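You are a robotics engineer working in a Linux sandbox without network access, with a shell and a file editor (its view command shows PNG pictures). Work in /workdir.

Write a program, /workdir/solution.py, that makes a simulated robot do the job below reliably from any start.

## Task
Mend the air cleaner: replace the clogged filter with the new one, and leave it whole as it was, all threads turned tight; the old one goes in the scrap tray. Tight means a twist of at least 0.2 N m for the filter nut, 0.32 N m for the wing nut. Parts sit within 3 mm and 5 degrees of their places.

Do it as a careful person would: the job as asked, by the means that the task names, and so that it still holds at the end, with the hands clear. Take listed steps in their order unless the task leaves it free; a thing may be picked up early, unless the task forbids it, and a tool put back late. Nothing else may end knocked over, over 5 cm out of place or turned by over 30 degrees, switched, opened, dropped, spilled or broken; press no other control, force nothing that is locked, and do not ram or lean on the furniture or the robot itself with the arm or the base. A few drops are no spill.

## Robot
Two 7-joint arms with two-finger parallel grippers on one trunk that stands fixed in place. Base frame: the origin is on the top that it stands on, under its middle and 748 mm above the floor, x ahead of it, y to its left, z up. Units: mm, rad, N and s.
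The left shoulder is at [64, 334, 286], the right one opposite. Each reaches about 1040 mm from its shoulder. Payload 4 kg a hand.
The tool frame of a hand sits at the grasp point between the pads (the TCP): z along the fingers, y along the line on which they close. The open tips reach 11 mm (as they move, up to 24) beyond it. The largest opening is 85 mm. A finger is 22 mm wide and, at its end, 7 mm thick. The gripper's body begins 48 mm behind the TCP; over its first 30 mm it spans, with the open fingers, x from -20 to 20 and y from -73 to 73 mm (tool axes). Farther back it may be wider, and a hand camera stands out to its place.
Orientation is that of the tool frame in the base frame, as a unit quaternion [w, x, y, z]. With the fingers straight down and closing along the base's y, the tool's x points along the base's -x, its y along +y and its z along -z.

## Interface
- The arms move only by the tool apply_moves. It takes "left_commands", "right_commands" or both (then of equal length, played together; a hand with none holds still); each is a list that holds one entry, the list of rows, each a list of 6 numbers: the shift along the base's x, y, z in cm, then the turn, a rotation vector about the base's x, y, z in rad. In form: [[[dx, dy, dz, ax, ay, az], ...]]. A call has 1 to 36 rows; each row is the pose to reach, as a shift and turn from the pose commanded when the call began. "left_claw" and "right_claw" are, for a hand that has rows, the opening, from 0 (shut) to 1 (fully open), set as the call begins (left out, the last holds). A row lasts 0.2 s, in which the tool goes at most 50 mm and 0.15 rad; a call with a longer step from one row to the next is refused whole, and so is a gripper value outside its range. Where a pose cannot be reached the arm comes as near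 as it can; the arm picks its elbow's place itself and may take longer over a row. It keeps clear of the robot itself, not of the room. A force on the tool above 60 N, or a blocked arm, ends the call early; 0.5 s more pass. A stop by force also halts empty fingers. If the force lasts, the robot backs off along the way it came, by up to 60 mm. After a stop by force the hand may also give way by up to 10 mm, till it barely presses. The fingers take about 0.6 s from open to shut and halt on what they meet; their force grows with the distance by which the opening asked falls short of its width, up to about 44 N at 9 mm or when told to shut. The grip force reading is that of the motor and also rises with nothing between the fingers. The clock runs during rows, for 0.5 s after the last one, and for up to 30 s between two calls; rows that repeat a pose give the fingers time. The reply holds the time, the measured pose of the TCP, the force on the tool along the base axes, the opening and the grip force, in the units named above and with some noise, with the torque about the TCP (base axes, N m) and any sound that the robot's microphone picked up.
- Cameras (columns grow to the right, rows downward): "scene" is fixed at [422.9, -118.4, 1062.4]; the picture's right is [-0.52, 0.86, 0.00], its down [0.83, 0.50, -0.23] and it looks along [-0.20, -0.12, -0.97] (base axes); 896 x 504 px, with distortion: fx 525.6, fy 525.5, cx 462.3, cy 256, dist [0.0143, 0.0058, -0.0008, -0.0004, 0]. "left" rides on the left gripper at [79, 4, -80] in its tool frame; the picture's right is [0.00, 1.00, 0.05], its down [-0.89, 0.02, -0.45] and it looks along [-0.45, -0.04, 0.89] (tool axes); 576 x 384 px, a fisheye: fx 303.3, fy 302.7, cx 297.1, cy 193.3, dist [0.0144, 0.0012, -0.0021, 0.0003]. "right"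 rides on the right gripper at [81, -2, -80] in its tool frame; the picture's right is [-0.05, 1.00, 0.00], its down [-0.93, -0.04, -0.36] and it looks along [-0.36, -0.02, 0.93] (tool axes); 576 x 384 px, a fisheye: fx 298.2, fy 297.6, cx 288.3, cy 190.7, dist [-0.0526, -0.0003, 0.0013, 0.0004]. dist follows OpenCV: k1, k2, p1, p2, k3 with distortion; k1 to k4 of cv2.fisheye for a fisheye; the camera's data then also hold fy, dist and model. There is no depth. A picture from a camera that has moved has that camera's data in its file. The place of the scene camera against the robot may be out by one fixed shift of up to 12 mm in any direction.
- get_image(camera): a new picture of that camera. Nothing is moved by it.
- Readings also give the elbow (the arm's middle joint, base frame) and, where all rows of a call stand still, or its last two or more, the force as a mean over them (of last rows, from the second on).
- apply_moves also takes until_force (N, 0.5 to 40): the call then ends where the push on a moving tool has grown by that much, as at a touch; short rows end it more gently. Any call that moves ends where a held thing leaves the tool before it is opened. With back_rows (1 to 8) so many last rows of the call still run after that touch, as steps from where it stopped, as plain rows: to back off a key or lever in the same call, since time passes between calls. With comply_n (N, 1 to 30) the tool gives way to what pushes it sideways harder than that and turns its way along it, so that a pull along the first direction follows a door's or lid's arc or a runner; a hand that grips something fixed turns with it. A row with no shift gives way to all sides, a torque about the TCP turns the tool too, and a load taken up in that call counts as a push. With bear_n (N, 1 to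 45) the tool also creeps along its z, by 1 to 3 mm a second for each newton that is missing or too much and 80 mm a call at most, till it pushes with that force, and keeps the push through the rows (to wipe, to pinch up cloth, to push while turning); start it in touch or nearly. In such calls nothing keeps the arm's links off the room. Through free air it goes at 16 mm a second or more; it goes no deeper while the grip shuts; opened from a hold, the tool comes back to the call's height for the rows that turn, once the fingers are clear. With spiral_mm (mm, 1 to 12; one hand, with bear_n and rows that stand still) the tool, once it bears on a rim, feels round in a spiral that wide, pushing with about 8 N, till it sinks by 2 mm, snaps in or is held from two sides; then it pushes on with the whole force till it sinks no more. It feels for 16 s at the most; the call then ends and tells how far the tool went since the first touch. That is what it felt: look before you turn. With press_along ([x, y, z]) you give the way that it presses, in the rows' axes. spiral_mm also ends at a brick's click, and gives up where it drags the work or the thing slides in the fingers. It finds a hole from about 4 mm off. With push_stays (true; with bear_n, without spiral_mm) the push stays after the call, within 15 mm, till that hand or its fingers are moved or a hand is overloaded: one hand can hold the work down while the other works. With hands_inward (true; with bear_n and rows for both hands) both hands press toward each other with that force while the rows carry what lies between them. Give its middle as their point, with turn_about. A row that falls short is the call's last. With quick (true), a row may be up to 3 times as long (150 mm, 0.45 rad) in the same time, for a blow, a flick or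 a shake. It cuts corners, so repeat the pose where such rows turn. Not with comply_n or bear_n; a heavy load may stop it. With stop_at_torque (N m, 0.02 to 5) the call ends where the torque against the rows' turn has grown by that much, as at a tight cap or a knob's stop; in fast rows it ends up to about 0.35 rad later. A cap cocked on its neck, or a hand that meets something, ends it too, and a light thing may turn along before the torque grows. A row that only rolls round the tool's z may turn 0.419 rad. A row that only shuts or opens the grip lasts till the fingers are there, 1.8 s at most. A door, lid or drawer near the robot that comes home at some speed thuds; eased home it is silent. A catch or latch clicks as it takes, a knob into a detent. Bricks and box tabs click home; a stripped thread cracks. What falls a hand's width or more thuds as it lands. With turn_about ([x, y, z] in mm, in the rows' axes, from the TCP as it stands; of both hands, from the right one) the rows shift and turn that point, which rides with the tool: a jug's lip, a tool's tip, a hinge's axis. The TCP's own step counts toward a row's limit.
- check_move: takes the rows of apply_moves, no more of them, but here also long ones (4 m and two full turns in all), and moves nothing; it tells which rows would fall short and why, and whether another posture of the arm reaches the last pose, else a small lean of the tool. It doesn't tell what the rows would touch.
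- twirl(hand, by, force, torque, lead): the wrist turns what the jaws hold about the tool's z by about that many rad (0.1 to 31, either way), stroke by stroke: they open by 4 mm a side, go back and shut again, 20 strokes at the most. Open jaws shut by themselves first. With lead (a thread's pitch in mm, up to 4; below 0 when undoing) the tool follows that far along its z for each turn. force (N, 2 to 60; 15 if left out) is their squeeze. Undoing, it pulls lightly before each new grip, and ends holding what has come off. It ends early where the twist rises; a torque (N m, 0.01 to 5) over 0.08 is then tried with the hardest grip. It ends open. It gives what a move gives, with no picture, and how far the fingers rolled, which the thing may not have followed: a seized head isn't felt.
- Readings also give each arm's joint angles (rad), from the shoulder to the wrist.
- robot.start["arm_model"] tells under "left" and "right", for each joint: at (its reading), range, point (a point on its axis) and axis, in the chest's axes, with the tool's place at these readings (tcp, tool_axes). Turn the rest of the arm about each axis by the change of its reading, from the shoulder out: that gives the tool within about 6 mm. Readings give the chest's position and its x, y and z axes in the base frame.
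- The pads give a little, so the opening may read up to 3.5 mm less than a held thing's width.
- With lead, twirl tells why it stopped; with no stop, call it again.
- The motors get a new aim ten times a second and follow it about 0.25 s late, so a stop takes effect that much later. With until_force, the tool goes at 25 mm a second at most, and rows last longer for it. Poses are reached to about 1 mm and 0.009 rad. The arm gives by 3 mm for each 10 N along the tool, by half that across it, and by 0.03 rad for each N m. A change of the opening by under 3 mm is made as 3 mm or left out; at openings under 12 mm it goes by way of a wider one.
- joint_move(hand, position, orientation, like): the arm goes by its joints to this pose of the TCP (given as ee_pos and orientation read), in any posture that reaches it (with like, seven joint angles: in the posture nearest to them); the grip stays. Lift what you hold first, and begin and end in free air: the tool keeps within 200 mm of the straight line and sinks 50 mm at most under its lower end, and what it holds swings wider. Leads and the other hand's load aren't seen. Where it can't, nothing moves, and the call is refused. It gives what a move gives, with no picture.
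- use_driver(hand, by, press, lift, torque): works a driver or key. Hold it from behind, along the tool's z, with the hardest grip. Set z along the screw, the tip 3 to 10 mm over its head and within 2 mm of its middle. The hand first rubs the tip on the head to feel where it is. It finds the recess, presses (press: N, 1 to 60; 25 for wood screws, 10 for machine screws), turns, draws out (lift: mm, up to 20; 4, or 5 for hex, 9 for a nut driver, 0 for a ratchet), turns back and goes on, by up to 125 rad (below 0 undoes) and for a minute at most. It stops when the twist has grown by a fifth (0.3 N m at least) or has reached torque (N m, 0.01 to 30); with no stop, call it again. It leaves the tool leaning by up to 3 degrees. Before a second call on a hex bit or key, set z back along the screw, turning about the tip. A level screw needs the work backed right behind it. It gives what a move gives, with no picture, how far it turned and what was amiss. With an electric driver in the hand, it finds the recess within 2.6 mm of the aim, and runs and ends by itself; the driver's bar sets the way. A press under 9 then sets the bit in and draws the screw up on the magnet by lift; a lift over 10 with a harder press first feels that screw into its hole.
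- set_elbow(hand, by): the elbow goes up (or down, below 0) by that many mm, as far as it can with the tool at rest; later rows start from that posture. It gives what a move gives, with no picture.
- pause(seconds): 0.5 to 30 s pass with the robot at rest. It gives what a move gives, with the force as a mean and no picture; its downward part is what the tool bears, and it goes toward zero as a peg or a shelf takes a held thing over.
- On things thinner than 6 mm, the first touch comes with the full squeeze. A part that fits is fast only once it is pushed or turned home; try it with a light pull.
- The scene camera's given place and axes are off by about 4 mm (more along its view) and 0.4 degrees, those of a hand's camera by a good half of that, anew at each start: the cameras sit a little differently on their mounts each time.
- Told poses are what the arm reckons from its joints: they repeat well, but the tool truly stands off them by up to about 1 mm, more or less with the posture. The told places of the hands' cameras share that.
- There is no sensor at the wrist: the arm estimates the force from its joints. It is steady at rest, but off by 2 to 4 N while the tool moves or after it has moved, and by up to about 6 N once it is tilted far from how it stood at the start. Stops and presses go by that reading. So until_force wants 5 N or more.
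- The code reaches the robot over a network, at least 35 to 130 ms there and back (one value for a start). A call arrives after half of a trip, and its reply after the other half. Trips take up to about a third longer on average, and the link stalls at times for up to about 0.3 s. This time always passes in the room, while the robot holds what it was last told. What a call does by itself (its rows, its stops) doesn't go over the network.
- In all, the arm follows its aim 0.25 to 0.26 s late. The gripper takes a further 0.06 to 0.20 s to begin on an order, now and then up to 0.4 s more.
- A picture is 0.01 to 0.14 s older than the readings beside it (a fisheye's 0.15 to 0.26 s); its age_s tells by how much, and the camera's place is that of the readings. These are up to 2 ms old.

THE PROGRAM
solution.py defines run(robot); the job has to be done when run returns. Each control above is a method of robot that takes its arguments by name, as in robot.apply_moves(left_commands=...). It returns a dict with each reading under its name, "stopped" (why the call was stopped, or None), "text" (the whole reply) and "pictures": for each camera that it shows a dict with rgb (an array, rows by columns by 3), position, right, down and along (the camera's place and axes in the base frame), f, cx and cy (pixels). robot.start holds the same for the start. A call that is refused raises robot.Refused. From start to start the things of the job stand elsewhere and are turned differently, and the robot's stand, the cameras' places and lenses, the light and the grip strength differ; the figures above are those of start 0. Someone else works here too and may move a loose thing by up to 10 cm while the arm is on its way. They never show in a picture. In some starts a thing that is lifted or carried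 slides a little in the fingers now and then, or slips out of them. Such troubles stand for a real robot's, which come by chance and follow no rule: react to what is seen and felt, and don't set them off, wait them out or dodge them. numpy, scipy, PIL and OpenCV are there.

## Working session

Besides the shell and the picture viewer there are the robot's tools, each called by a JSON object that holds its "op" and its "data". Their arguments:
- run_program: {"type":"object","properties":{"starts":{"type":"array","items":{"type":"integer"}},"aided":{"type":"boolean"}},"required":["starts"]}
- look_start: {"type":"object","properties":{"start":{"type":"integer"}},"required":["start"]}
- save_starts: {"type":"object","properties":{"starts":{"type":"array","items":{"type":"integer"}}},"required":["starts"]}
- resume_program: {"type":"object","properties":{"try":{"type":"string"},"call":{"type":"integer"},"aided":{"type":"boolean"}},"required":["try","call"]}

Start 0 reads:
clock: 0.0
left_ee_pos: [456.5, -54.5, 394.8]
left_orientation: [0.0, 0.0, 1.0, -0.001]
left_contact_force: [0.0, 0.0, 0.0]
left_ft_torque: [0.01, 0.0, 0.01]
left_grip_width: 85.1
left_finger_force: 0.0
left_joint angles: [0.763, 0.628, -0.012, 0.691, 0.007, 1.82, 2.372]
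left_elbow: [242.2, 162.8, 626.2]
right_ee_pos: [341.7, -422.6, 437.0]
right_orientation: [0.001, 0.0, 1.0, 0.0]
right_contact_force: [0.0, 0.1, -0.1]
right_ft_torque: [-0.02, 0.0, -0.01]
right_grip_width: 85.1
right_finger_force: 0.2
right_joint angles: [-0.391, -0.035, -0.065, 1.478, -0.002, 1.698, -2.815]
right_elbow: [44.0, -329.1, 706.1]
chest position: [0.1, -0.1, 285.7]
chest axes: [[1.0, 0.0003, 0.0], [-0.0003, 1.0, 0.0], [0.0, 0.0, 1.0]]
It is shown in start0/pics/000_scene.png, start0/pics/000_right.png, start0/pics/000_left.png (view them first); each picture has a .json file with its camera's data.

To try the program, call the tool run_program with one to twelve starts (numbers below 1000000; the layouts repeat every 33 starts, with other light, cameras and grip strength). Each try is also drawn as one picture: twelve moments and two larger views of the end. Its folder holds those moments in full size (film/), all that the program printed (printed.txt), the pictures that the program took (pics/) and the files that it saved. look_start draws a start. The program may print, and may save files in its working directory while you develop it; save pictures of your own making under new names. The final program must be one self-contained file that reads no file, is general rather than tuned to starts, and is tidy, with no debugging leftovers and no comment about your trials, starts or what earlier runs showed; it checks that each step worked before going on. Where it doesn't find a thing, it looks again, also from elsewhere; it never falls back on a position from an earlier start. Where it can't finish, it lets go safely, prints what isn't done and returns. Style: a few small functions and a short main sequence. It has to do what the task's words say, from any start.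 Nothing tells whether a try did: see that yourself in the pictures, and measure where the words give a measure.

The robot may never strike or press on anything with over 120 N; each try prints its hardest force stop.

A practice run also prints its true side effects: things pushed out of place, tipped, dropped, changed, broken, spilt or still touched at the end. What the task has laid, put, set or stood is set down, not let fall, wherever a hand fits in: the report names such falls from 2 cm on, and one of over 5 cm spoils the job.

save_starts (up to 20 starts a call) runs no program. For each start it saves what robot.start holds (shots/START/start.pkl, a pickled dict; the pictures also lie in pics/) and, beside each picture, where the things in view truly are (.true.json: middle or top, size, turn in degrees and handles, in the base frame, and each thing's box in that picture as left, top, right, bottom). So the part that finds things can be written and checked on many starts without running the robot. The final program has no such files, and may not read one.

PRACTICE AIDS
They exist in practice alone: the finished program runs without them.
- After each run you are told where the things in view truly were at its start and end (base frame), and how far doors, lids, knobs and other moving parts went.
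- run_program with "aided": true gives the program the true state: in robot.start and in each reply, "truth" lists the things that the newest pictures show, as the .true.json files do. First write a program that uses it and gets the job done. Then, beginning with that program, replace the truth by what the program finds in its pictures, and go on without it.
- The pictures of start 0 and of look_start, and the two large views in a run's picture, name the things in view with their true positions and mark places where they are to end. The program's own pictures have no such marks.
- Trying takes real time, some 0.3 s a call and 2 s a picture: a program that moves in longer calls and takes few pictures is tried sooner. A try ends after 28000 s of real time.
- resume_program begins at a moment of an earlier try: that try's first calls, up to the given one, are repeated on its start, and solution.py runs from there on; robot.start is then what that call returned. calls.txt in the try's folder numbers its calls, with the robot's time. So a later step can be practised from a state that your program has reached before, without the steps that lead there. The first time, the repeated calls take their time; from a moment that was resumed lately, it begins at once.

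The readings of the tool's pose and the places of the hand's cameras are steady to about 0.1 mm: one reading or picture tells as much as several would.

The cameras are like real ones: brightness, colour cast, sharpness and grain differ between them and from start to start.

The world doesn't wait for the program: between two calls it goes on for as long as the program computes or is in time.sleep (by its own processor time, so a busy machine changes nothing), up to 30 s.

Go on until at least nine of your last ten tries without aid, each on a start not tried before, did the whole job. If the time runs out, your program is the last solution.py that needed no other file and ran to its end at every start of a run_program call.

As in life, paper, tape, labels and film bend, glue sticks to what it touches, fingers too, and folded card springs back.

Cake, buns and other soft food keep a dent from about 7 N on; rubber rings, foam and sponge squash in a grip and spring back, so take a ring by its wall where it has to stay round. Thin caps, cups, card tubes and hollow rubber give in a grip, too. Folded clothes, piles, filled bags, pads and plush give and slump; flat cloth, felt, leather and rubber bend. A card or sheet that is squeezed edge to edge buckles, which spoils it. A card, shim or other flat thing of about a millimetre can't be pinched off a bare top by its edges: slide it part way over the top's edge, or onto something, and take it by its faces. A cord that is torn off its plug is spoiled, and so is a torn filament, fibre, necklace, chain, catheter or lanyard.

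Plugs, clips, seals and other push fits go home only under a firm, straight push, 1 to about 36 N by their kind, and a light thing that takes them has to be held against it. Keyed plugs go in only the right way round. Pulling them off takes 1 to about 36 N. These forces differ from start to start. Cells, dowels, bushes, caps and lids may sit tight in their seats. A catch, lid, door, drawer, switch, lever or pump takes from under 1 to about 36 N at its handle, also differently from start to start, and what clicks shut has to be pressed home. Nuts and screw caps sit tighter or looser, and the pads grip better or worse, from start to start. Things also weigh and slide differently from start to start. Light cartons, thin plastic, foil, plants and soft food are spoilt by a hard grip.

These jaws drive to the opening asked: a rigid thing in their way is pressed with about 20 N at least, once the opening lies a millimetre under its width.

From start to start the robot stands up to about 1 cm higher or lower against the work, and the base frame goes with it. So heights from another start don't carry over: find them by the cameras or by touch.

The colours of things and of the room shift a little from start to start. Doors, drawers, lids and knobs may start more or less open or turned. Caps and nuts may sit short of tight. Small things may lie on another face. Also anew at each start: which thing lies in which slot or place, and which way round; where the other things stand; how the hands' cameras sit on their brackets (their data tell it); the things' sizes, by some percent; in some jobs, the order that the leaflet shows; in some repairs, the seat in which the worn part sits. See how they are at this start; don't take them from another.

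```bash
cd /workdir; ls -laR . | head -50; cat start0/pics/*.json; nproc; free -g; python3 -c "import cv2, scipy, numpy; print(cv2.__version__, scipy.__version__, numpy.__version__)"
```

```text
.:
total 16
drwxr-xr-x  4 agent agent 4096 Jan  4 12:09 .
drwxr-xr-x 22 root  root  4096 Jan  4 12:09 ..
drwxr-xr-x  2 agent agent 4096 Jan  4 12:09 pics
drwxr-xr-x  3 agent agent 4096 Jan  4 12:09 start0

./pics:
total 8
drwxr-xr-x 2 agent agent 4096 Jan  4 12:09 .
drwxr-xr-x 4 agent agent 4096 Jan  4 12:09 ..

./start0:
total 12
drwxr-xr-x 3 agent agent 4096 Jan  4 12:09 .
drwxr-xr-x 4 agent agent 4096 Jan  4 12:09 ..
drwxr-xr-x 2 agent agent 4096 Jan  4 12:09 pics

./start0/pics:
total 1232
drwxr-xr-x 2 agent agent   4096 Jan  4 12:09 .
drwxr-xr-x 3 agent agent   4096 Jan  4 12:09 ..
-rw-r--r-- 1 agent agent    272 Jan  1  1970 000_left.json
-rw-r--r-- 1 agent agent 310272 Jan  1  1970 000_left.png
-rw-r--r-- 1 agent agent    269 Jan  1  1970 000_right.json
-rw-r--r-- 1 agent agent 303743 Jan  1  1970 000_right.png
-rw-r--r-- 1 agent agent    276 Jan  1  1970 000_scene.json
-rw-r--r-- 1 agent agent 620066 Jan  1  1970 000_scene.png
{"position": [377.9, -53.1, 474.2], "right": [-0.0002, 0.9989, -0.0463], "down": [0.8918, 0.0212, 0.452], "along": [0.4525, -0.0411, -0.8908], "f": 303.3, "cx": 297.1, "cy": 193.3, "fy": 302.7, "dist": [0.0144, 0.0012, -0.0021, 0.0003], "model": "fisheye", "age_s": 0.206}{"position": [260.8, -423.8, 518.1], "right": [0.0443, 0.999, -0.001], "down": [0.93, -0.0409, 0.3652], "along": [0.3649, -0.0171, -0.931], "f": 298.2, "cx": 288.3, "cy": 190.7, "fy": 297.6, "dist": [-0.0526, -0.0003, 0.0013, 0.0004], "model": "fisheye", "age_s": 0.21}{"position": [422.9, -118.4, 1062.4], "right": [-0.5157, 0.8568, 0.0], "down": [0.8331, 0.5014, -0.2333], "along":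 [-0.1999, -0.1203, -0.9724], "f": 525.6, "cx": 462.3, "cy": 256.0, "fy": 525.5, "dist": [0.0143, 0.0058, -0.0008, -0.0004, 0], "model": "radial", "age_s": 0.085}2
               total        used        free      shared  buff/cache   available
Mem:               3           0           3           0           0           3
Swap:              0           0           0
4.12.0 1.16.1 2.3.5
```

View /workdir/start0/pics/000_scene.png

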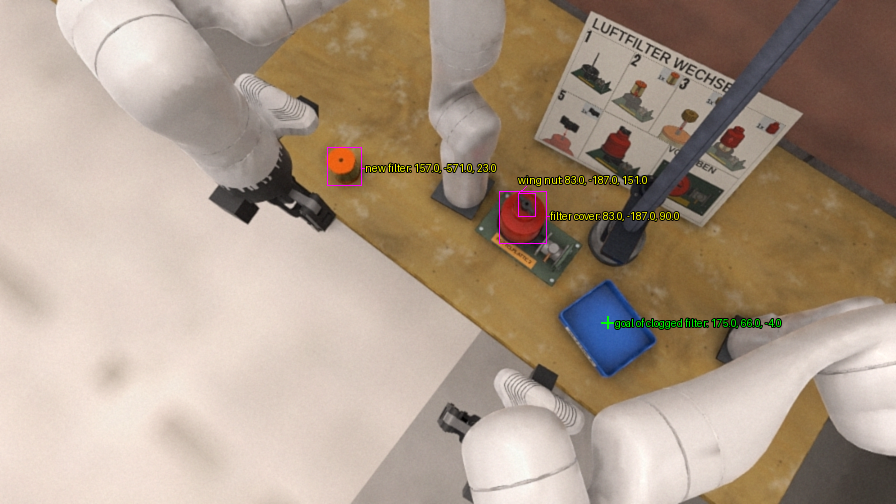

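View /workdir/start0/pics/000_right.png

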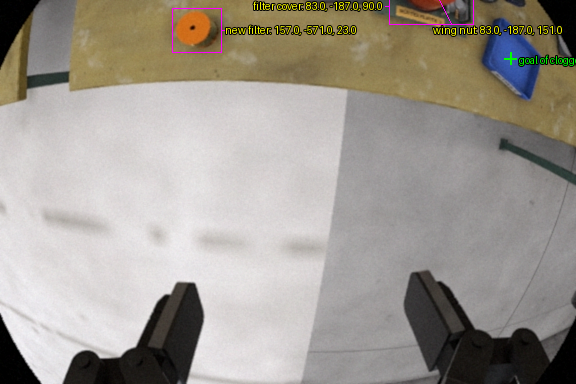

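View /workdir/start0/pics/000_left.png

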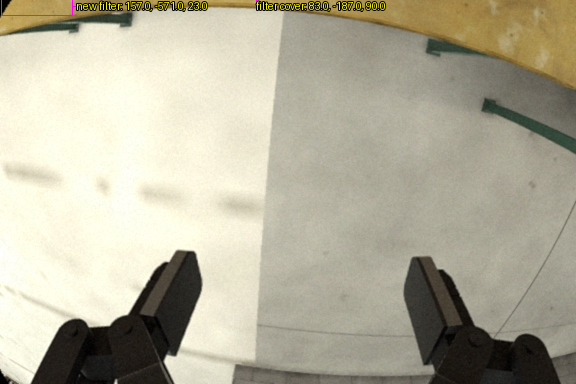

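{"op": "save_starts", "data": {"starts": [0,1,2,3,4,5,6,7,8,9,10,11,12,13,14,15,16,17,18,19]}}

```text
shots/0: start.pkl, pics/000_scene.true.json, pics/000_right.true.json, pics/000_left.true.json
shots/1: start.pkl, pics/000_scene.true.json, pics/000_right.true.json, pics/000_left.true.json
shots/2: start.pkl, pics/000_scene.true.json, pics/000_right.true.json, pics/000_left.true.json
shots/3: start.pkl, pics/000_scene.true.json, pics/000_right.true.json, pics/000_left.true.json
shots/4: start.pkl, pics/000_scene.true.json, pics/000_right.true.json, pics/000_left.true.json
shots/5: start.pkl, pics/000_scene.true.json, pics/000_right.true.json, pics/000_left.true.json
shots/6: start.pkl, pics/000_scene.true.json, pics/000_right.true.json, pics/000_left.true.json
shots/7: start.pkl, pics/000_scene.true.json, pics/000_right.true.json, pics/000_left.true.json
shots/8: start.pkl, pics/000_scene.true.json, pics/000_right.true.json, pics/000_left.true.json
shots/9: start.pkl, pics/000_scene.true.json, pics/000_right.true.json, pics/000_left.true.json
shots/10: start.pkl, pics/000_scene.true.json, pics/000_right.true.json, pics/000_left.true.json
shots/11: start.pkl, pics/000_scene.true.json, pics/000_right.true.json, pics/000_left.true.json
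shots/12: start.pkl, pics/000_scene.true.json, pics/000_right.true.json, pics/000_left.true.json
shots/13: start.pkl, pics/000_scene.true.json, pics/000_right.true.json, pics/000_left.true.json
shots/14: start.pkl, pics/000_scene.true.json, pics/000_right.true.json, pics/000_left.true.json
shots/15: start.pkl, pics/000_scene.true.json, pics/000_right.true.json, pics/000_left.true.json
shots/16: start.pkl, pics/000_scene.true.json, pics/000_right.true.json, pics/000_left.true.json
shots/17: start.pkl, pics/000_scene.true.json, pics/000_right.true.json, pics/000_left.true.json
shots/18: start.pkl, pics/000_scene.true.json, pics/000_right.true.json, pics/000_left.true.json
shots/19: start.pkl, pics/000_scene.true.json, pics/000_right.true.json, pics/000_left.true.json
```

{"op": "look_start", "data": {"start": 1}}

```text
clock: 0.0
left_ee_pos: [371.0, -66.3, 425.5]
left_orientation: [0.0, -0.001, 1.0, -0.001]
left_contact_force: [-0.1, -0.1, 0.1]
left_ft_torque: [0.0, -0.01, 0.01]
left_grip_width: 85.3
left_finger_force: 0.0
left_joint angles: [0.805, 0.504, -0.216, 0.82, 0.106, 1.824, 2.173]
left_elbow: [204.0, 188.1, 655.0]
right_ee_pos: [340.8, -526.1, 360.1]
right_orientation: [-0.001, 0.0, 1.0, 0.0]
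right_contact_force: [0.7, 0.1, -0.1]
right_ft_torque: [-0.02, 0.08, 0.01]
right_grip_width: 85.3
right_finger_force: 0.0
right_joint angles: [-0.346, 0.066, 0.291, 1.621, -0.019, 1.457, -2.503]
right_elbow: [86.2, -345.0, 706.1]
chest position: [0.2, -0.1, 285.8]
chest axes: [[1.0, 0.0002, 0.0], [-0.0002, 1.0, 0.0], [0.0, 0.0, 1.0]]
pictures: runs/002_start1/pics/000_scene.png, runs/002_start1/pics/000_right.png, runs/002_start1/pics/000_left.png
```

```bash
cd /workdir; ls shots/0 shots/0/pics; cat shots/0/pics/000_scene.true.json; echo; python3 -c "
import pickle
d=pickle.load(open('shots/0/start.pkl','rb'))
for k,v in d.items():
    if k=='pictures':
        for c,p in v.items(): print(c,{a:(b if a!='rgb' else b.shape) for a,b in p.items()})
    else: print(k,repr(v))
"
```

```text
shots/0:
pics
start.pkl

shots/0/pics:
000_left.json
000_left.png
000_left.true.json
000_right.json
000_right.png
000_right.true.json
000_scene.json
000_scene.png
000_scene.true.json
{"time_s": 0.0, "things": [{"name": "new filter", "centre": [157.0, -571.0, 23.0], "size": [58.0, 58.0, 62.0], "yaw": 0.0, "tilt": 0, "foot_top_z": [-8.0, 54.0], "box": [327, 147, 361, 185]}, {"name": "filter cover", "centre": [83.0, -187.0, 90.0], "size": [85.0, 85.0, 97.0], "yaw": 83.0, "tilt": 0, "foot_top_z": [42.0, 139.0], "box": [499, 191, 546, 243]}, {"name": "wing nut", "centre": [83.0, -187.0, 151.0], "size": [45.0, 19.0, 21.0], "yaw": -115.0, "tilt": 0, "foot_top_z": [140.0, 161.0], "box": [518, 193, 535, 216]}, {"name": "cleaner scrap", "top": [175.0, 66.0, -4.0], "size": [148.0, 121.0], "yaw": 66.0}]}
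stopped None
text 'clock: 0.0\nleft_ee_pos: [456.5, -54.5, 394.8]\nleft_orientation: [0.0, 0.0, 1.0, -0.001]\nleft_contact_force: [0.0, 0.0, 0.0]\nleft_ft_torque: [0.01, 0.0, 0.01]\nleft_grip_width: 85.1\nleft_finger_force: 0.0\nleft_joint angles: [0.763, 0.628, -0.012, 0.691, 0.007, 1.82, 2.372]\nleft_elbow: [242.2, 162.8, 626.2]\nright_ee_pos: [341.7, -422.6, 437.0]\nright_orientation: [0.001, 0.0, 1.0, 0.0]\nright_contact_force: [0.0, 0.1, -0.1]\nright_ft_torque: [-0.02, 0.0, -0.01]\nright_grip_width: 85.1\nright_finger_force: 0.2\nright_joint angles: [-0.391, -0.035, -0.065, 1.478, -0.002, 1.698, -2.815]\nright_elbow: [44.0, -329.1, 706.1]\nchest position: [0.1, -0.1, 285.7]\nchest axes: [[1.0, 0.0003, 0.0], [-0.0003, 1.0, 0.0], [0.0, 0.0, 1.0]]'
clock 0.0
left_ee_pos [456.5, -54.5, 394.8]
left_orientation [0.0, 0.0, 1.0, -0.001]
left_contact_force [0.0, 0.0, 0.0]
left_ft_torque [0.01, 0.0, 0.01]
left_grip_width 85.1
left_finger_force 0.0
left_joint angles [0.763, 0.628, -0.012, 0.691, 0.007, 1.82, 2.372]
left_elbow [242.2, 162.8, 626.2]
right_ee_pos [341.7, -422.6, 437.0]
right_orientation [0.001, 0.0, 1.0, 0.0]
right_contact_force [0.0, 0.1, -0.1]
right_ft_torque [-0.02, 0.0, -0.01]
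right_grip_width 85.1
right_finger_force 0.2
right_joint angles [-0.391, -0.035, -0.065, 1.478, -0.002, 1.698, -2.815]
right_elbow [44.0, -329.1, 706.1]
chest position [0.1, -0.1, 285.7]
chest axes [[1.0, 0.0003, 0.0], [-0.0003, 1.0, 0.0], [0.0, 0.0, 1.0]]
scene {'position': array([ 422.9, -118.4, 1062.4]), 'right': array([-0.5157,  0.8568,  0.    ]), 'down': array([ 0.8331,  0.5014, -0.2333]), 'along': array([-0.1999, -0.1203, -0.9724]), 'f': 525.6, 'cx': 462.3, 'cy': 256.0, 'fy': 525.5, 'dist': array([ 0.0143,  0.0058, -0.0008, -0.0004,  0.    ]), 'model': 'radial', 'age_s': 0.085, 'rgb': (504, 896, 3)}
right {'position': array([ 260.8, -423.8,  518.1]), 'right': array([ 0.0443,  0.999 , -0.001 ]), 'down': array([ 0.93  , -0.0409,  0.3652]), 'along': array([ 0.3649, -0.0171, -0.931 ]), 'f': 298.2, 'cx': 288.3, 'cy': 190.7, 'fy': 297.6, 'dist': array([-0.0526, -0.0003,  0.0013,  0.0004]), 'model': 'fisheye', 'age_s': 0.21, 'rgb': (384, 576, 3)}
left {'position': array([377.9, -53.1, 474.2]), 'right': array([-2.000e-04,  9.989e-01, -4.630e-02]), 'down': array([0.8918, 0.0212, 0.452 ]), 'along': array([ 0.4525, -0.0411, -0.8908]), 'f': 303.3, 'cx': 297.1, 'cy': 193.3, 'fy': 302.7, 'dist': array([ 0.0144,  0.0012, -0.0021,  0.0003]), 'model': 'fisheye', 'age_s': 0.206, 'rgb': (384, 576, 3)}
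arm_model {'left': {'at': [0.76341, 0.62849, -0.01187, 0.6915, 0.00663, 1.82003, 2.3712], 'range': [[-3.05433, 3.05433], [-2.19911, 2.19911], [-3.05433, 3.05433], [0.03491, 2.53073], [-3.05433, 3.05433], [-2.04204, 2.04204], [-3.05433, 3.05433]], 'point': [[60.0, 330.0, -128.3], [63.7, 333.9, 0.0], [157.5, 253.0, 170.2], [242.4, 162.9, 340.4], [382.8, 17.6, 392.2], [456.2, -54.0, 418.5], [456.2, -54.4, 251.0]], 'axis': [[0.0, 0.0, -1.0], [0.6913, 0.7225, 0.0], [0.4248, -0.4065, 0.8089], [0.6982, 0.7159, -0.0069], [0.6947, -0.6751, 0.2482], [0.697, 0.717, -0.0005], [0.0008, -0.0016, -1.0]], 'slides': [False, False, False, False, False, False, False], 'tcp': [456.4, -54.6, 109.0], 'tool_axes': [[-1.0, 0.0008, -0.0008], [0.0008, 1.0, -0.0016], [0.0008, -0.0016, -1.0]]}, 'right': {'at': [-0.39095, -0.0356, -0.06423, 1.47794, -0.00244, 1.69803, -2.81522], 'range': [[-3.05433, 3.05433], [-2.19911, 2.19911], [-3.05433, 3.05433], [0.03491, 2.53073], [-3.05433, 3.05433], [-2.04204, 2.04204], [-3.05433, 3.05433]], 'point': [[60.0, -330.0, -128.3], [58.0, -335.0, 0.0], [48.6, -338.0, 210.3], [43.8, -329.1, 420.5], [241.6, -389.4, 447.2], [341.2, -422.9, 460.7], [341.4, -422.8, 293.3]], 'axis': [[0.0, 0.0, 1.0], [0.381, 0.9246, 0.0], [0.0328, -0.0135, -0.9994], [0.321, 0.9471, -0.0023], [-0.9394, 0.3181, -0.128], [0.3207, 0.9472, 0.0001], [-0.0012, 0.0003, 1.0]], 'slides': [False, False, False, False, False, False, False], 'tcp': [341.6, -422.8, 151.2], 'tool_axes': [[-1.0, 0.0, -0.0012], [0.0, 1.0, -0.0003], [0.0012, -0.0003, -1.0]]}}
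```

{"op": "save_starts", "data": {"starts": [20,21,22,23,24,25,26,27,28,29,30,31,32]}}

```text
shots/20: start.pkl, pics/000_scene.true.json, pics/000_right.true.json, pics/000_left.true.json
shots/21: start.pkl, pics/000_scene.true.json, pics/000_right.true.json, pics/000_left.true.json
shots/22: start.pkl, pics/000_scene.true.json, pics/000_right.true.json, pics/000_left.true.json
shots/23: start.pkl, pics/000_scene.true.json, pics/000_right.true.json, pics/000_left.true.json
shots/24: start.pkl, pics/000_scene.true.json, pics/000_right.true.json, pics/000_left.true.json
shots/25: start.pkl, pics/000_scene.true.json, pics/000_right.true.json, pics/000_left.true.json
shots/26: start.pkl, pics/000_scene.true.json, pics/000_right.true.json, pics/000_left.true.json
shots/27: start.pkl, pics/000_scene.true.json, pics/000_right.true.json, pics/000_left.true.json
shots/28: start.pkl, pics/000_scene.true.json, pics/000_right.true.json, pics/000_left.true.json
shots/29: start.pkl, pics/000_scene.true.json, pics/000_right.true.json, pics/000_left.true.json
shots/30: start.pkl, pics/000_scene.true.json, pics/000_right.true.json, pics/000_left.true.json
shots/31: start.pkl, pics/000_scene.true.json, pics/000_right.true.json, pics/000_left.true.json
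shots/32: start.pkl, pics/000_scene.true.json, pics/000_right.true.json, pics/000_left.true.json
```

View /workdir/runs/002_start1/pics/000_scene.png

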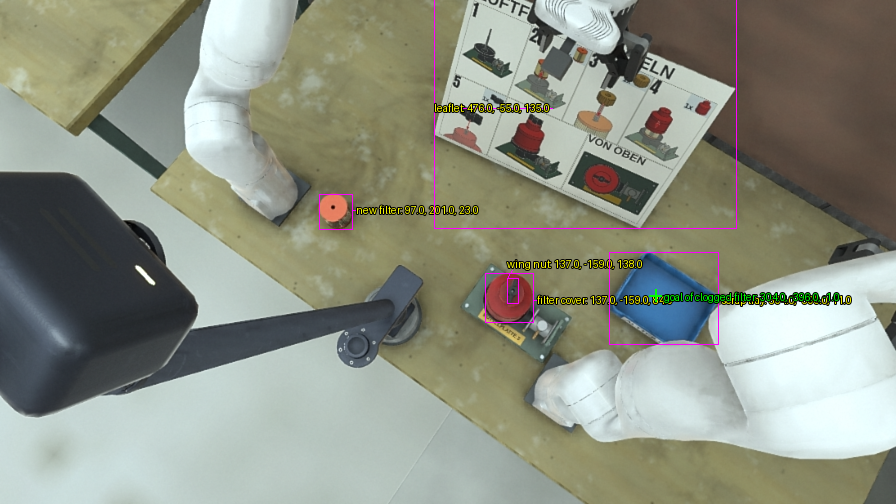

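```bash
cd /workdir; python3 -c "
import json,pickle
for s in range(33):
    d=pickle.load(open(f'shots/{s}/start.pkl','rb'))
    th={}
    for c in ('scene','left','right'):
        for t in json.load(open(f'shots/{s}/pics/000_{c}.true.json'))['things']: th[t['name']]=t
    print(s,'cam',d['pictures']['scene']['position'],d['pictures']['scene']['along'],d['pictures']['scene']['f'],'L',d['left_ee_pos'],'R',d['right_ee_pos'], d['chest position'], d['arm_model']['left']['point'][0],d['arm_model']['right']['point'][0])
    for n,t in th.items():
        print('    ',n,t.get('centre',t.get('top')),t['size'],t['yaw'],t.get('tilt'),t.get('foot_top_z'))
"
python3 -c "
from PIL import Image, ImageDraw
for k in range(6):
    im=Image.new('RGB',(896*2,504*3))
    for i in range(6):
        s=k*6+i
        if s>32: break
        a=Image.open(f'/workdir/shots/{s}/pics/000_scene.png'); ImageDraw.Draw(a).text((5,5),str(s),fill=(255,0,255),font_size=30)
        im.paste(a,((i%2)*896,(i//2)*504))
    im.save(f'/workdir/pics/sheet{k}.png')
"
```

```text
0 cam [ 422.9 -118.4 1062.4] [-0.1999 -0.1203 -0.9724] 525.6 L [456.5, -54.5, 394.8] R [341.7, -422.6, 437.0] [0.1, -0.1, 285.7] [60.0, 330.0, -128.3] [60.0, -330.0, -128.3]
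     new filter [157.0, -571.0, 23.0] [58.0, 58.0, 62.0] 0.0 0 [-8.0, 54.0]
     filter cover [83.0, -187.0, 90.0] [85.0, 85.0, 97.0] 83.0 0 [42.0, 139.0]
     wing nut [83.0, -187.0, 151.0] [45.0, 19.0, 21.0] -115.0 0 [140.0, 161.0]
     cleaner scrap [175.0, 66.0, -4.0] [148.0, 121.0] 66.0 None None
1 cam [ -65.1 -176.  1098.3] [ 0.1921  0.1352 -0.972 ] 587.8 L [371.0, -66.3, 425.5] R [340.8, -526.1, 360.1] [0.2, -0.1, 285.8] [60.0, 330.0, -128.3] [60.0, -330.0, -128.3]
     new filter [97.0, 201.0, 23.0] [52.0, 52.0, 56.0] -169.0 0 [-5.0, 51.0]
     filter cover [137.0, -159.0, 84.0] [77.0, 77.0, 88.0] -90.0 0 [40.0, 128.0]
     wing nut [137.0, -159.0, 138.0] [41.0, 17.0, 19.0] -163.0 0 [128.0, 147.0]
     cleaner scrap [304.0, -396.0, -1.0] [149.0, 123.0] -90.0 None None
     leaflet [476.0, -55.0, 135.0] [443.0, 203.0, 280.0] -81.0 0 [-5.0, 275.0]
     scrap tray [304.0, -396.0, 11.0] [155.0, 130.0, 33.0] -90.0 0 [-5.0, 27.0]
2 cam [ -58.4 -317.4 1020.4] [ 0.2419  0.2726 -0.9312] 515.1 L [369.7, 72.0, 348.2] R [299.3, -227.9, 424.9] [-0.1, 0.0, 285.9] [60.0, 330.0, -128.3] [60.0, -330.0, -128.3]
     new filter [289.0, 252.0, 27.0] [53.0, 53.0, 57.0] -98.0 0 [-1.0, 56.0]
     filter cover [151.0, -49.0, 89.0] [78.0, 78.0, 89.0] -95.0 0 [44.0, 133.0]
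     wing nut [151.0, -49.0, 145.0] [42.0, 17.0, 19.0] -162.0 0 [135.0, 154.0]
     cleaner scrap [205.0, -298.0, 2.0] [145.0, 119.0] -77.0 None None
     leaflet [465.0, -35.0, 137.0] [437.0, 200.0, 276.0] -82.0 0 [-1.0, 275.0]
     scrap tray [205.0, -298.0, 15.0] [151.0, 125.0, 34.0] -77.0 0 [-1.0, 32.0]
3 cam [-273.2 -430.2  842.9] [ 0.4305  0.5998 -0.6745] 555.0 L [397.7, 480.4, 369.6] R [375.6, -20.0, 355.9] [0.1, -0.1, 285.8] [60.0, 330.0, -128.3] [60.0, -330.0, -128.3]
     new filter [91.0, 215.0, 25.0] [60.0, 60.0, 65.0] 140.0 0 [-8.0, 57.0]
     filter cover [113.0, 84.0, 95.0] [88.0, 88.0, 101.0] -86.0 0 [44.0, 146.0]
     wing nut [113.0, 84.0, 156.0] [47.0, 19.0, 22.0] -86.0 0 [146.0, 167.0]
     cleaner scrap [199.0, -166.0, -4.0] [136.0, 109.0] -77.0 None None
     leaflet [429.0, 115.0, 131.0] [440.0, 202.0, 278.0] -88.0 0 [-8.0, 270.0]
     scrap tray [199.0, -166.0, 9.0] [142.0, 115.0, 32.0] -77.0 0 [-8.0, 25.0]
4 cam [ -278.6 -1128.7  1262.1] [ 0.261   0.7319 -0.6294] 669.8 L [398.9, 483.9, 402.2] R [371.2, 59.9, 308.6] [0.1, -0.1, 285.8] [60.0, 330.0, -128.3] [60.0, -330.0, -128.3]
     new filter [248.0, 140.0, 27.0] [54.0, 54.0, 58.0] -179.0 0 [-1.0, 56.0]
     filter cover [133.0, 164.0, 90.0] [79.0, 79.0, 90.0] -88.0 0 [45.0, 135.0]
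     wing nut [133.0, 164.0, 145.0] [42.0, 17.0, 19.0] -86.0 0 [136.0, 155.0]
     cleaner scrap [107.0, -168.0, 3.0] [140.0, 119.0] -89.0 None None
     leaflet [469.0, 123.0, 123.0] [393.0, 180.0, 249.0] -76.0 0 [-1.0, 247.0]
5 cam [-354.2 -580.  1097.5] [ 0.3897  0.589  -0.708 ] 656.6 L [318.2, 439.9, 393.9] R [374.9, 31.7, 316.0] [-0.0, -0.1, 285.8] [60.0, 330.0, -128.3] [60.0, -330.0, -128.3]
     new filter [252.0, 529.0, 29.0] [56.0, 56.0, 60.0] -31.0 0 [-1.0, 59.0]
     filter cover [141.0, 217.0, 94.0] [82.0, 82.0, 94.0] -90.0 0 [47.0, 141.0]
     wing nut [141.0, 217.0, 151.0] [44.0, 18.0, 20.0] -90.0 0 [141.0, 161.0]
     cleaner scrap [179.0, -128.0, 3.0] [142.0, 111.0] -104.0 None None
     leaflet [397.0, 247.0, 141.0] [447.0, 205.0, 282.0] -88.0 0 [-1.0, 282.0]
     scrap tray [179.0, -128.0, 16.0] [148.0, 117.0, 33.0] -104.0 0 [-1.0, 32.0]
6 cam [-111.1  -46.6 1012.1] [ 0.3214 -0.0288 -0.9465] 593.6 L [459.1, -25.5, 375.6] R [383.6, -496.3, 379.6] [0.0, 0.0, 286.0] [60.0, 330.0, -128.3] [60.0, -330.0, -128.3]
     new filter [244.0, 138.0, 25.0] [60.0, 60.0, 64.0] -133.0 0 [-7.0, 57.0]
     filter cover [138.0, -96.0, 94.0] [88.0, 88.0, 101.0] -84.0 0 [44.0, 145.0]
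     wing nut [138.0, -96.0, 155.0] [47.0, 19.0, 21.0] -84.0 0 [145.0, 166.0]
     cleaner scrap [301.0, -349.0, -4.0] [155.0, 116.0] -59.0 None None
     leaflet [512.0, -82.0, 131.0] [438.0, 201.0, 277.0] -85.0 0 [-7.0, 269.0]
     scrap tray [301.0, -349.0, 9.0] [161.0, 122.0, 33.0] -59.0 0 [-7.0, 26.0]
7 cam [-235.   150.3 1336.6] [ 0.3283 -0.042  -0.9436] 676.5 L [290.8, 238.4, 423.4] R [376.3, 13.4, 306.1] [0.1, -0.0, 285.8] [60.0, 330.0, -128.3] [60.0, -330.0, -128.3]
     new filter [260.0, 57.0, 23.0] [54.0, 54.0, 58.0] 34.0 0 [-6.0, 52.0]
     filter cover [139.0, 106.0, 86.0] [79.0, 79.0, 91.0] -95.0 0 [41.0, 131.0]
     wing nut [139.0, 106.0, 141.0] [42.0, 17.0, 19.0] 8.0 0 [132.0, 151.0]
     cleaner scrap [242.0, -79.0, -2.0] [155.0, 119.0] -95.0 None None
     leaflet [477.0, 154.0, 125.0] [413.0, 189.0, 261.0] -97.0 0 [-6.0, 255.0]
     scrap tray [242.0, -79.0, 12.0] [161.0, 126.0, 34.0] -95.0 0 [-6.0, 29.0]
8 cam [-237.8  338.8 1392.6] [ 0.3014 -0.1697 -0.9383] 663.2 L [365.6, 402.4, 442.7] R [371.4, 60.1, 370.1] [0.2, -0.1, 285.7] [60.0, 330.0, -128.3] [60.0, -330.0, -128.3]
     new filter [119.0, 229.0, 32.0] [60.0, 60.0, 65.0] 70.0 0 [0.0, 64.0]
     filter cover [149.0, 120.0, 102.0] [88.0, 88.0, 101.0] -94.0 0 [51.0, 153.0]
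     wing nut [149.0, 120.0, 165.0] [47.0, 19.0, 22.0] -127.0 0 [155.0, 176.0]
     cleaner scrap [90.0, -156.0, 4.0] [142.0, 107.0] -90.0 None None
     leaflet [442.0, -17.0, 132.0] [417.0, 191.0, 263.0] -91.0 0 [0.0, 263.0]
9 cam [-111.5  -54.6  797.7] [ 0.3299 -0.3721 -0.8676] 313.0 L [457.6, -47.2, 367.1] R [414.2, -501.1, 368.2] [-0.0, -0.1, 285.8] [60.0, 330.0, -128.3] [60.0, -330.0, -128.3]
     new filter [308.0, -555.0, 22.0] [52.0, 52.0, 56.0] 14.0 0 [-6.0, 50.0]
     filter cover [208.0, -257.0, 82.0] [77.0, 77.0, 88.0] 85.0 0 [39.0, 126.0]
     wing nut [208.0, -257.0, 136.0] [41.0, 17.0, 19.0] 85.0 0 [126.0, 145.0]
     cleaner scrap [152.0, 67.0, -2.0] [137.0, 108.0] 86.0 None None
10 cam [ -70.4  201.7 1032.1] [ 0.3385 -0.1119 -0.9343] 554.7 L [423.5, 341.1, 328.7] R [454.2, -73.9, 361.3] [0.1, -0.1, 285.8] [60.0, 330.0, -128.3] [60.0, -330.0, -128.3]
     new filter [258.0, 236.0, 24.0] [53.0, 53.0, 57.0] -46.0 0 [-4.0, 53.0]
     filter cover [149.0, 67.0, 86.0] [78.0, 78.0, 89.0] -84.0 0 [41.0, 130.0]
     wing nut [149.0, 67.0, 141.0] [42.0, 17.0, 19.0] 79.0 0 [132.0, 151.0]
     cleaner scrap [282.0, -182.0, -1.0] [140.0, 117.0] -57.0 None None
     leaflet [454.0, 193.0, 134.0] [438.0, 201.0, 277.0] -102.0 0 [-4.0, 273.0]
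     scrap tray [282.0, -182.0, 12.0] [146.0, 123.0, 33.0] -57.0 0 [-4.0, 29.0]
11 cam [ 389.7  -65.3 1072.5] [-0.2209 -0.0306 -0.9748] 669.8 L [373.5, -44.1, 445.9] R [392.6, -493.9, 414.8] [-0.1, -0.0, 285.9] [60.0, 330.0, -128.3] [60.0, -330.0, -128.3]
     new filter [65.0, -205.0, 28.0] [57.0, 57.0, 61.0] -152.0 0 [-2.0, 58.0]
     filter cover [179.0, -138.0, 93.0] [83.0, 83.0, 95.0] 93.0 0 [46.0, 141.0]
     wing nut [179.0, -138.0, 151.0] [44.0, 18.0, 20.0] 93.0 0 [141.0, 161.0]
     cleaner scrap [134.0, 109.0, 2.0] [137.0, 117.0] 104.0 None None
12 cam [  823.2 -1134.5   620.3] [-0.5275  0.7735 -0.3513] 683.3 L [453.6, -75.6, 336.1] R [426.7, -459.0, 384.9] [0.1, 0.2, 285.8] [60.0, 330.0, -128.3] [60.0, -330.0, -128.3]
     new filter [271.0, -296.0, 19.0] [52.0, 52.0, 56.0] -105.0 0 [-9.0, 47.0]
     filter cover [175.0, -137.0, 79.0] [77.0, 77.0, 88.0] 95.0 0 [36.0, 123.0]
     wing nut [175.0, -137.0, 135.0] [41.0, 17.0, 19.0] 76.0 0 [125.0, 144.0]
     cleaner scrap [160.0, 86.0, -5.0] [139.0, 106.0] 94.0 None None
13 cam [ 441.3   80.  1053.2] [-0.2649  0.0437 -0.9633] 635.2 L [314.4, 443.3, 428.6] R [370.6, 61.8, 308.9] [0.0, 0.0, 285.8] [60.0, 330.0, -128.3] [60.0, -330.0, -128.3]
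     new filter [160.0, -202.0, 25.0] [54.0, 54.0, 58.0] 81.0 0 [-4.0, 55.0]
     filter cover [165.0, 140.0, 89.0] [80.0, 80.0, 91.0] 86.0 0 [43.0, 134.0]
     wing nut [165.0, 140.0, 145.0] [43.0, 17.0, 19.0] 122.0 0 [135.0, 155.0]
     cleaner scrap [262.0, 389.0, 1.0] [137.0, 111.0] 61.0 None None
     scrap tray [262.0, 389.0, 15.0] [143.0, 116.0, 37.0] 61.0 0 [-4.0, 33.0]
14 cam [-113.8   60.3 1034.2] [ 0.3457  0.074  -0.9354] 584.1 L [391.0, 436.6, 335.0] R [375.7, 14.4, 309.5] [-0.1, 0.1, 285.6] [60.0, 330.0, -128.3] [60.0, -330.0, -128.3]
     new filter [200.0, 264.0, 25.0] [55.0, 55.0, 59.0] -14.0 0 [-5.0, 54.0]
     filter cover [146.0, 132.0, 88.0] [80.0, 80.0, 92.0] -86.0 0 [42.0, 134.0]
     wing nut [146.0, 132.0, 144.0] [43.0, 18.0, 20.0] -86.0 0 [134.0, 154.0]
     cleaner scrap [172.0, -117.0, -1.0] [142.0, 111.0] -58.0 None None
     leaflet [435.0, 158.0, 128.0] [421.0, 193.0, 266.0] -96.0 0 [-5.0, 261.0]
     scrap tray [172.0, -117.0, 12.0] [148.0, 117.0, 33.0] -58.0 0 [-5.0, 28.0]
15 cam [-110.2 -110.7 1048.2] [ 0.3517  0.0348 -0.9355] 576.1 L [459.4, -2.3, 368.4] R [395.1, -486.8, 384.2] [0.0, -0.2, 285.9] [60.0, 330.0, -128.3] [60.0, -330.0, -128.3]
     new filter [104.0, 94.0, 26.0] [55.0, 55.0, 59.0] 52.0 0 [-3.0, 56.0]
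     filter cover [152.0, -53.0, 90.0] [80.0, 80.0, 92.0] -86.0 0 [44.0, 136.0]
     wing nut [152.0, -53.0, 146.0] [43.0, 18.0, 20.0] 64.0 0 [136.0, 156.0]
     cleaner scrap [307.0, -319.0, 1.0] [137.0, 115.0] -102.0 None None
     leaflet [464.0, 48.0, 139.0] [450.0, 207.0, 285.0] -84.0 0 [-3.0, 282.0]
     scrap tray [307.0, -319.0, 15.0] [143.0, 121.0, 36.0] -102.0 0 [-3.0, 33.0]
16 cam [-109.7   43.1  791.7] [ 0.3205  0.2745 -0.9066] 348.0 L [435.6, 468.6, 370.4] R [375.6, 18.1, 325.3] [-0.0, -0.1, 285.9] [60.0, 330.0, -128.3] [60.0, -330.0, -128.3]
     new filter [202.0, 10.0, 29.0] [60.0, 60.0, 64.0] 179.0 0 [-3.0, 61.0]
     filter cover [205.0, 305.0, 99.0] [88.0, 88.0, 101.0] 96.0 0 [48.0, 149.0]
     wing nut [205.0, 305.0, 160.0] [47.0, 19.0, 21.0] 3.0 0 [150.0, 171.0]
     cleaner scrap [158.0, 614.0, 1.0] [136.0, 107.0] 124.0 None None
17 cam [-194.6 -308.1  897.1] [ 0.3561  0.5301 -0.7695] 506.9 L [314.0, 443.6, 404.7] R [370.3, 66.0, 426.5] [-0.2, 0.0, 286.0] [60.0, 330.0, -128.3] [60.0, -330.0, -128.3]
     new filter [220.0, 385.0, 28.0] [54.0, 54.0, 58.0] 139.0 0 [-1.0, 57.0]
     filter cover [121.0, 164.0, 91.0] [80.0, 80.0, 91.0] -85.0 0 [46.0, 137.0]
     wing nut [121.0, 164.0, 147.0] [43.0, 18.0, 19.0] -85.0 0 [137.0, 156.0]
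     cleaner scrap [139.0, -148.0, 3.0] [136.0, 121.0] -83.0 None None
     leaflet [428.0, 75.0, 122.0] [390.0, 179.0, 247.0] -102.0 0 [-1.0, 245.0]
18 cam [1113.5 -516.4 1230.2] [-0.5323  0.5403 -0.6517] 697.0 L [390.6, 565.5, 390.3] R [369.3, 72.1, 394.7] [-0.1, -0.1, 285.7] [60.0, 330.0, -128.3] [60.0, -330.0, -128.3]
     new filter [281.0, 163.0, 22.0] [58.0, 58.0, 62.0] -4.0 0 [-9.0, 53.0]
     filter cover [209.0, 301.0, 89.0] [85.0, 85.0, 98.0] 86.0 0 [41.0, 138.0]
     wing nut [209.0, 301.0, 149.0] [46.0, 19.0, 21.0] 86.0 0 [138.0, 159.0]
     cleaner scrap [166.0, 581.0, -5.0] [141.0, 110.0] 100.0 None None
19 cam [-291.3  409.6  636.6] [ 0.556  -0.619  -0.5547] 622.1 L [543.0, -14.6, 304.0] R [333.7, -316.5, 371.9] [0.0, 0.1, 285.8] [60.0, 330.0, -128.3] [60.0, -330.0, -128.3]
     new filter [225.0, 194.0, 22.0] [54.0, 54.0, 58.0] -36.0 0 [-7.0, 51.0]
     filter cover [156.0, -65.0, 85.0] [79.0, 79.0, 91.0] -89.0 0 [40.0, 130.0]
     wing nut [156.0, -65.0, 142.0] [42.0, 17.0, 19.0] -97.0 0 [132.0, 151.0]
     cleaner scrap [206.0, -307.0, -2.0] [134.0, 115.0] -90.0 None None
     leaflet [429.0, -94.0, 135.0] [448.0, 205.0, 283.0] -83.0 0 [-7.0, 276.0]
     scrap tray [206.0, -307.0, 11.0] [140.0, 121.0, 36.0] -90.0 0 [-7.0, 30.0]
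20 cam [-123.8 -133.6 1040.4] [ 0.3637  0.0307 -0.931 ] 584.3 L [376.1, -2.7, 444.3] R [406.6, -477.5, 339.0] [-0.1, 0.2, 285.8] [60.0, 330.0, -128.3] [60.0, -330.0, -128.3]
     new filter [133.0, 107.0, 28.0] [56.0, 56.0, 60.0] -4.0 0 [-2.0, 57.0]
     filter cover [147.0, -42.0, 92.0] [82.0, 82.0, 94.0] -91.0 0 [45.0, 139.0]
     wing nut [147.0, -42.0, 150.0] [44.0, 18.0, 20.0] -173.0 0 [140.0, 160.0]
     cleaner scrap [227.0, -324.0, 2.0] [150.0, 108.0] -107.0 None None
     leaflet [481.0, -186.0, 138.0] [444.0, 204.0, 281.0] -92.0 0 [-2.0, 278.0]
     scrap tray [227.0, -324.0, 15.0] [157.0, 113.0, 35.0] -107.0 0 [-2.0, 33.0]
21 cam [ 534.8  116.4 1030.4] [-0.3361  0.011  -0.9418] 663.2 L [377.3, 461.8, 353.7] R [460.2, -4.9, 362.5] [-0.0, -0.1, 285.8] [60.0, 330.0, -128.3] [60.0, -330.0, -128.3]
     new filter [144.0, -246.0, 24.0] [53.0, 53.0, 57.0] -70.0 0 [-5.0, 52.0]
     filter cover [216.0, 90.0, 85.0] [77.0, 77.0, 89.0] 89.0 0 [41.0, 129.0]
     wing nut [216.0, 90.0, 139.0] [41.0, 17.0, 19.0] 89.0 0 [129.0, 148.0]
     cleaner scrap [250.0, 388.0, -1.0] [139.0, 120.0] 93.0 None None
     scrap tray [250.0, 388.0, 12.0] [145.0, 127.0, 33.0] 93.0 0 [-5.0, 28.0]
22 cam [-216.  -386.2 1071.8] [ 0.3993  0.1608 -0.9026] 655.2 L [372.0, -56.0, 339.9] R [434.5, -586.0, 342.7] [-0.0, 0.1, 285.8] [60.0, 330.0, -128.3] [60.0, -330.0, -128.3]
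     new filter [99.0, 94.0, 26.0] [52.0, 52.0, 56.0] -2.0 0 [-2.0, 54.0]
     filter cover [56.0, -129.0, 87.0] [77.0, 77.0, 88.0] -88.0 0 [43.0, 131.0]
     wing nut [56.0, -129.0, 140.0] [41.0, 17.0, 19.0] -88.0 0 [131.0, 149.0]
     cleaner scrap [221.0, -405.0, 1.0] [147.0, 119.0] -57.0 None None
     leaflet [345.0, -46.0, 139.0] [449.0, 206.0, 284.0] -86.0 0 [-2.0, 281.0]
     scrap tray [221.0, -405.0, 14.0] [153.0, 125.0, 34.0] -57.0 0 [-2.0, 31.0]
23 cam [-194.8 -123.3 1408.1] [ 0.2154  0.2417 -0.9462] 676.5 L [364.5, 510.1, 383.4] R [372.6, 51.3, 342.1] [0.0, -0.0, 285.8] [60.0, 330.0, -128.3] [60.0, -330.0, -128.3]
     new filter [78.0, 553.0, 27.0] [57.0, 57.0, 61.0] -137.0 0 [-4.0, 58.0]
     filter cover [96.0, 189.0, 94.0] [84.0, 84.0, 96.0] -85.0 0 [45.0, 142.0]
     wing nut [96.0, 189.0, 152.0] [45.0, 18.0, 20.0] -85.0 0 [142.0, 162.0]
     cleaner scrap [254.0, -70.0, 1.0] [142.0, 111.0] -65.0 None None
     leaflet [371.0, 324.0, 130.0] [424.0, 195.0, 268.0] -68.0 0 [-4.0, 264.0]
     scrap tray [254.0, -70.0, 15.0] [148.0, 117.0, 38.0] -65.0 0 [-4.0, 34.0]
24 cam [475.5 307.6 976.8] [-0.2806 -0.0202 -0.9596] 635.9 L [378.5, 500.5, 359.6] R [373.5, 47.5, 295.5] [0.1, 0.1, 285.9] [60.0, 330.0, -128.3] [60.0, -330.0, -128.3]
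     new filter [227.0, 77.0, 18.0] [52.0, 52.0, 56.0] 97.0 0 [-10.0, 46.0]
     filter cover [196.0, 212.0, 78.0] [76.0, 76.0, 87.0] 88.0 0 [35.0, 122.0]
     wing nut [196.0, 212.0, 132.0] [41.0, 17.0, 18.0] -178.0 0 [123.0, 141.0]
     cleaner scrap [231.0, 525.0, -5.0] [134.0, 122.0] 73.0 None None
     scrap tray [231.0, 525.0, 9.0] [139.0, 128.0, 38.0] 73.0 0 [-10.0, 28.0]
25 cam [-97.8 450.6 863.2] [ 0.3762 -0.4721 -0.7972] 572.2 L [351.1, 296.9, 402.9] R [456.8, -47.7, 371.3] [0.0, 0.1, 285.8] [60.0, 330.0, -128.3] [60.0, -330.0, -128.3]
     new filter [203.0, 186.0, 24.0] [53.0, 53.0, 57.0] 108.0 0 [-5.0, 52.0]
     filter cover [119.0, 81.0, 86.0] [78.0, 78.0, 90.0] -90.0 0 [41.0, 130.0]
     wing nut [119.0, 81.0, 140.0] [42.0, 17.0, 19.0] -90.0 0 [130.0, 149.0]
     cleaner scrap [154.0, -176.0, -1.0] [154.0, 112.0] -106.0 None None
     leaflet [404.0, 15.0, 130.0] [429.0, 197.0, 271.0] -104.0 0 [-5.0, 266.0]
26 cam [-161.1 -139.7 1431.7] [ 0.2669  0.1278 -0.9552] 559.6 L [489.1, 391.2, 339.2] R [375.7, -16.6, 393.3] [0.1, -0.0, 285.8] [60.0, 330.0, -128.3] [60.0, -330.0, -128.3]
     new filter [124.0, 191.0, 25.0] [58.0, 58.0, 62.0] -39.0 0 [-6.0, 56.0]
     filter cover [147.0, 65.0, 92.0] [85.0, 85.0, 97.0] -89.0 0 [44.0, 141.0]
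     wing nut [147.0, 65.0, 151.0] [46.0, 19.0, 21.0] -89.0 0 [141.0, 162.0]
     cleaner scrap [70.0, -169.0, -2.0] [149.0, 109.0] -102.0 None None
     leaflet [475.0, 134.0, 137.0] [453.0, 208.0, 286.0] -77.0 0 [-6.0, 280.0]
27 cam [-199.4  226.  1108.9] [ 0.3526 -0.0927 -0.9312] 572.5 L [407.5, 476.3, 388.4] R [370.8, 65.1, 404.7] [0.1, 0.1, 285.9] [60.0, 330.0, -128.3] [60.0, -330.0, -128.3]
     new filter [185.0, 484.0, 29.0] [54.0, 54.0, 58.0] -9.0 0 [-1.0, 58.0]
     filter cover [72.0, 172.0, 92.0] [80.0, 80.0, 91.0] -89.0 0 [46.0, 138.0]
     wing nut [72.0, 172.0, 148.0] [43.0, 18.0, 19.0] -60.0 0 [139.0, 158.0]
     cleaner scrap [12.0, -152.0, 3.0] [144.0, 109.0] -73.0 None None
     leaflet [333.0, 177.0, 130.0] [415.0, 190.0, 262.0] -92.0 0 [-1.0, 261.0]
28 cam [5.8580e+02 1.1000e+00 1.4081e+03] [-0.2655 -0.1613 -0.9505] 676.5 L [458.1, -36.9, 414.3] R [312.8, -337.4, 404.5] [0.1, -0.0, 285.6] [60.0, 330.0, -128.3] [60.0, -330.0, -128.3]
     new filter [261.0, -413.0, 22.0] [54.0, 54.0, 58.0] 136.0 0 [-7.0, 50.0]
     filter cover [186.0, -226.0, 84.0] [79.0, 79.0, 90.0] 83.0 0 [39.0, 129.0]
     wing nut [186.0, -226.0, 140.0] [42.0, 17.0, 19.0] -166.0 0 [130.0, 150.0]
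     cleaner scrap [221.0, 76.0, -3.0] [145.0, 120.0] 127.0 None None
29 cam [-356.1 -413.   841.2] [ 0.5474  0.4791 -0.6861] 618.5 L [334.6, 171.9, 404.3] R [360.0, -108.6, 419.2] [0.1, 0.1, 285.7] [60.0, 330.0, -128.3] [60.0, -330.0, -128.3]
     new filter [244.0, 318.0, 24.0] [59.0, 59.0, 63.0] -145.0 0 [-8.0, 55.0]
     filter cover [138.0, 44.0, 92.0] [86.0, 86.0, 99.0] -91.0 0 [43.0, 142.0]
     wing nut [138.0, 44.0, 154.0] [46.0, 19.0, 21.0] 179.0 0 [143.0, 164.0]
     cleaner scrap [200.0, -271.0, -4.0] [152.0, 115.0] -82.0 None None
     leaflet [467.0, 67.0, 124.0] [419.0, 192.0, 264.0] -93.0 0 [-8.0, 256.0]
30 cam [-105.5  107.2 1055.9] [ 0.2862 -0.2227 -0.9319] 411.1 L [457.9, -40.5, 361.8] R [380.9, -497.8, 416.3] [0.0, 0.0, 285.8] [60.0, 330.0, -128.3] [60.0, -330.0, -128.3]
     new filter [80.0, 150.0, 21.0] [55.0, 55.0, 59.0] 84.0 0 [-9.0, 50.0]
     filter cover [155.0, -66.0, 84.0] [80.0, 80.0, 92.0] -85.0 0 [38.0, 130.0]
     wing nut [155.0, -66.0, 140.0] [43.0, 18.0, 20.0] -85.0 0 [130.0, 150.0]
     cleaner scrap [239.0, -375.0, -5.0] [139.0, 107.0] -132.0 None None
     leaflet [470.0, -79.0, 134.0] [450.0, 206.0, 284.0] -101.0 0 [-9.0, 276.0]
31 cam [ -52.4   -4.6 1055.2] [ 0.2689  0.1742 -0.9473] 459.8 L [414.5, 475.3, 348.8] R [376.0, 14.2, 373.9] [0.2, 0.0, 285.8] [60.0, 330.0, -128.3] [60.0, -330.0, -128.3]
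     new filter [257.0, 183.0, 25.0] [61.0, 61.0, 65.0] 119.0 0 [-7.0, 58.0]
     filter cover [126.0, 166.0, 96.0] [89.0, 89.0, 102.0] -95.0 0 [45.0, 147.0]
     wing nut [126.0, 166.0, 159.0] [48.0, 19.0, 22.0] 79.0 0 [148.0, 170.0]
     cleaner scrap [165.0, -73.0, -3.0] [137.0, 117.0] -81.0 None None
     leaflet [467.0, 256.0, 124.0] [417.0, 191.0, 263.0] -84.0 0 [-7.0, 256.0]
     scrap tray [165.0, -73.0, 10.0] [143.0, 124.0, 35.0] -81.0 0 [-7.0, 28.0]
32 cam [-284.  -299.4  924.9] [ 0.4999  0.4351 -0.7489] 543.7 L [461.2, 495.8, 358.1] R [374.0, -36.6, 453.9] [-0.1, -0.1, 285.7] [60.0, 330.0, -128.3] [60.0, -330.0, -128.3]
     new filter [223.0, 270.0, 31.0] [60.0, 60.0, 64.0] 148.0 0 [-1.0, 63.0]
     filter cover [120.0, 77.0, 100.0] [87.0, 87.0, 100.0] -83.0 0 [50.0, 151.0]
     wing nut [120.0, 77.0, 161.0] [47.0, 19.0, 21.0] -83.0 0 [150.0, 172.0]
     cleaner scrap [167.0, -173.0, 3.0] [148.0, 110.0] -95.0 None None
     leaflet [448.0, 10.0, 131.0] [417.0, 191.0, 264.0] -96.0 0 [-1.0, 263.0]
```

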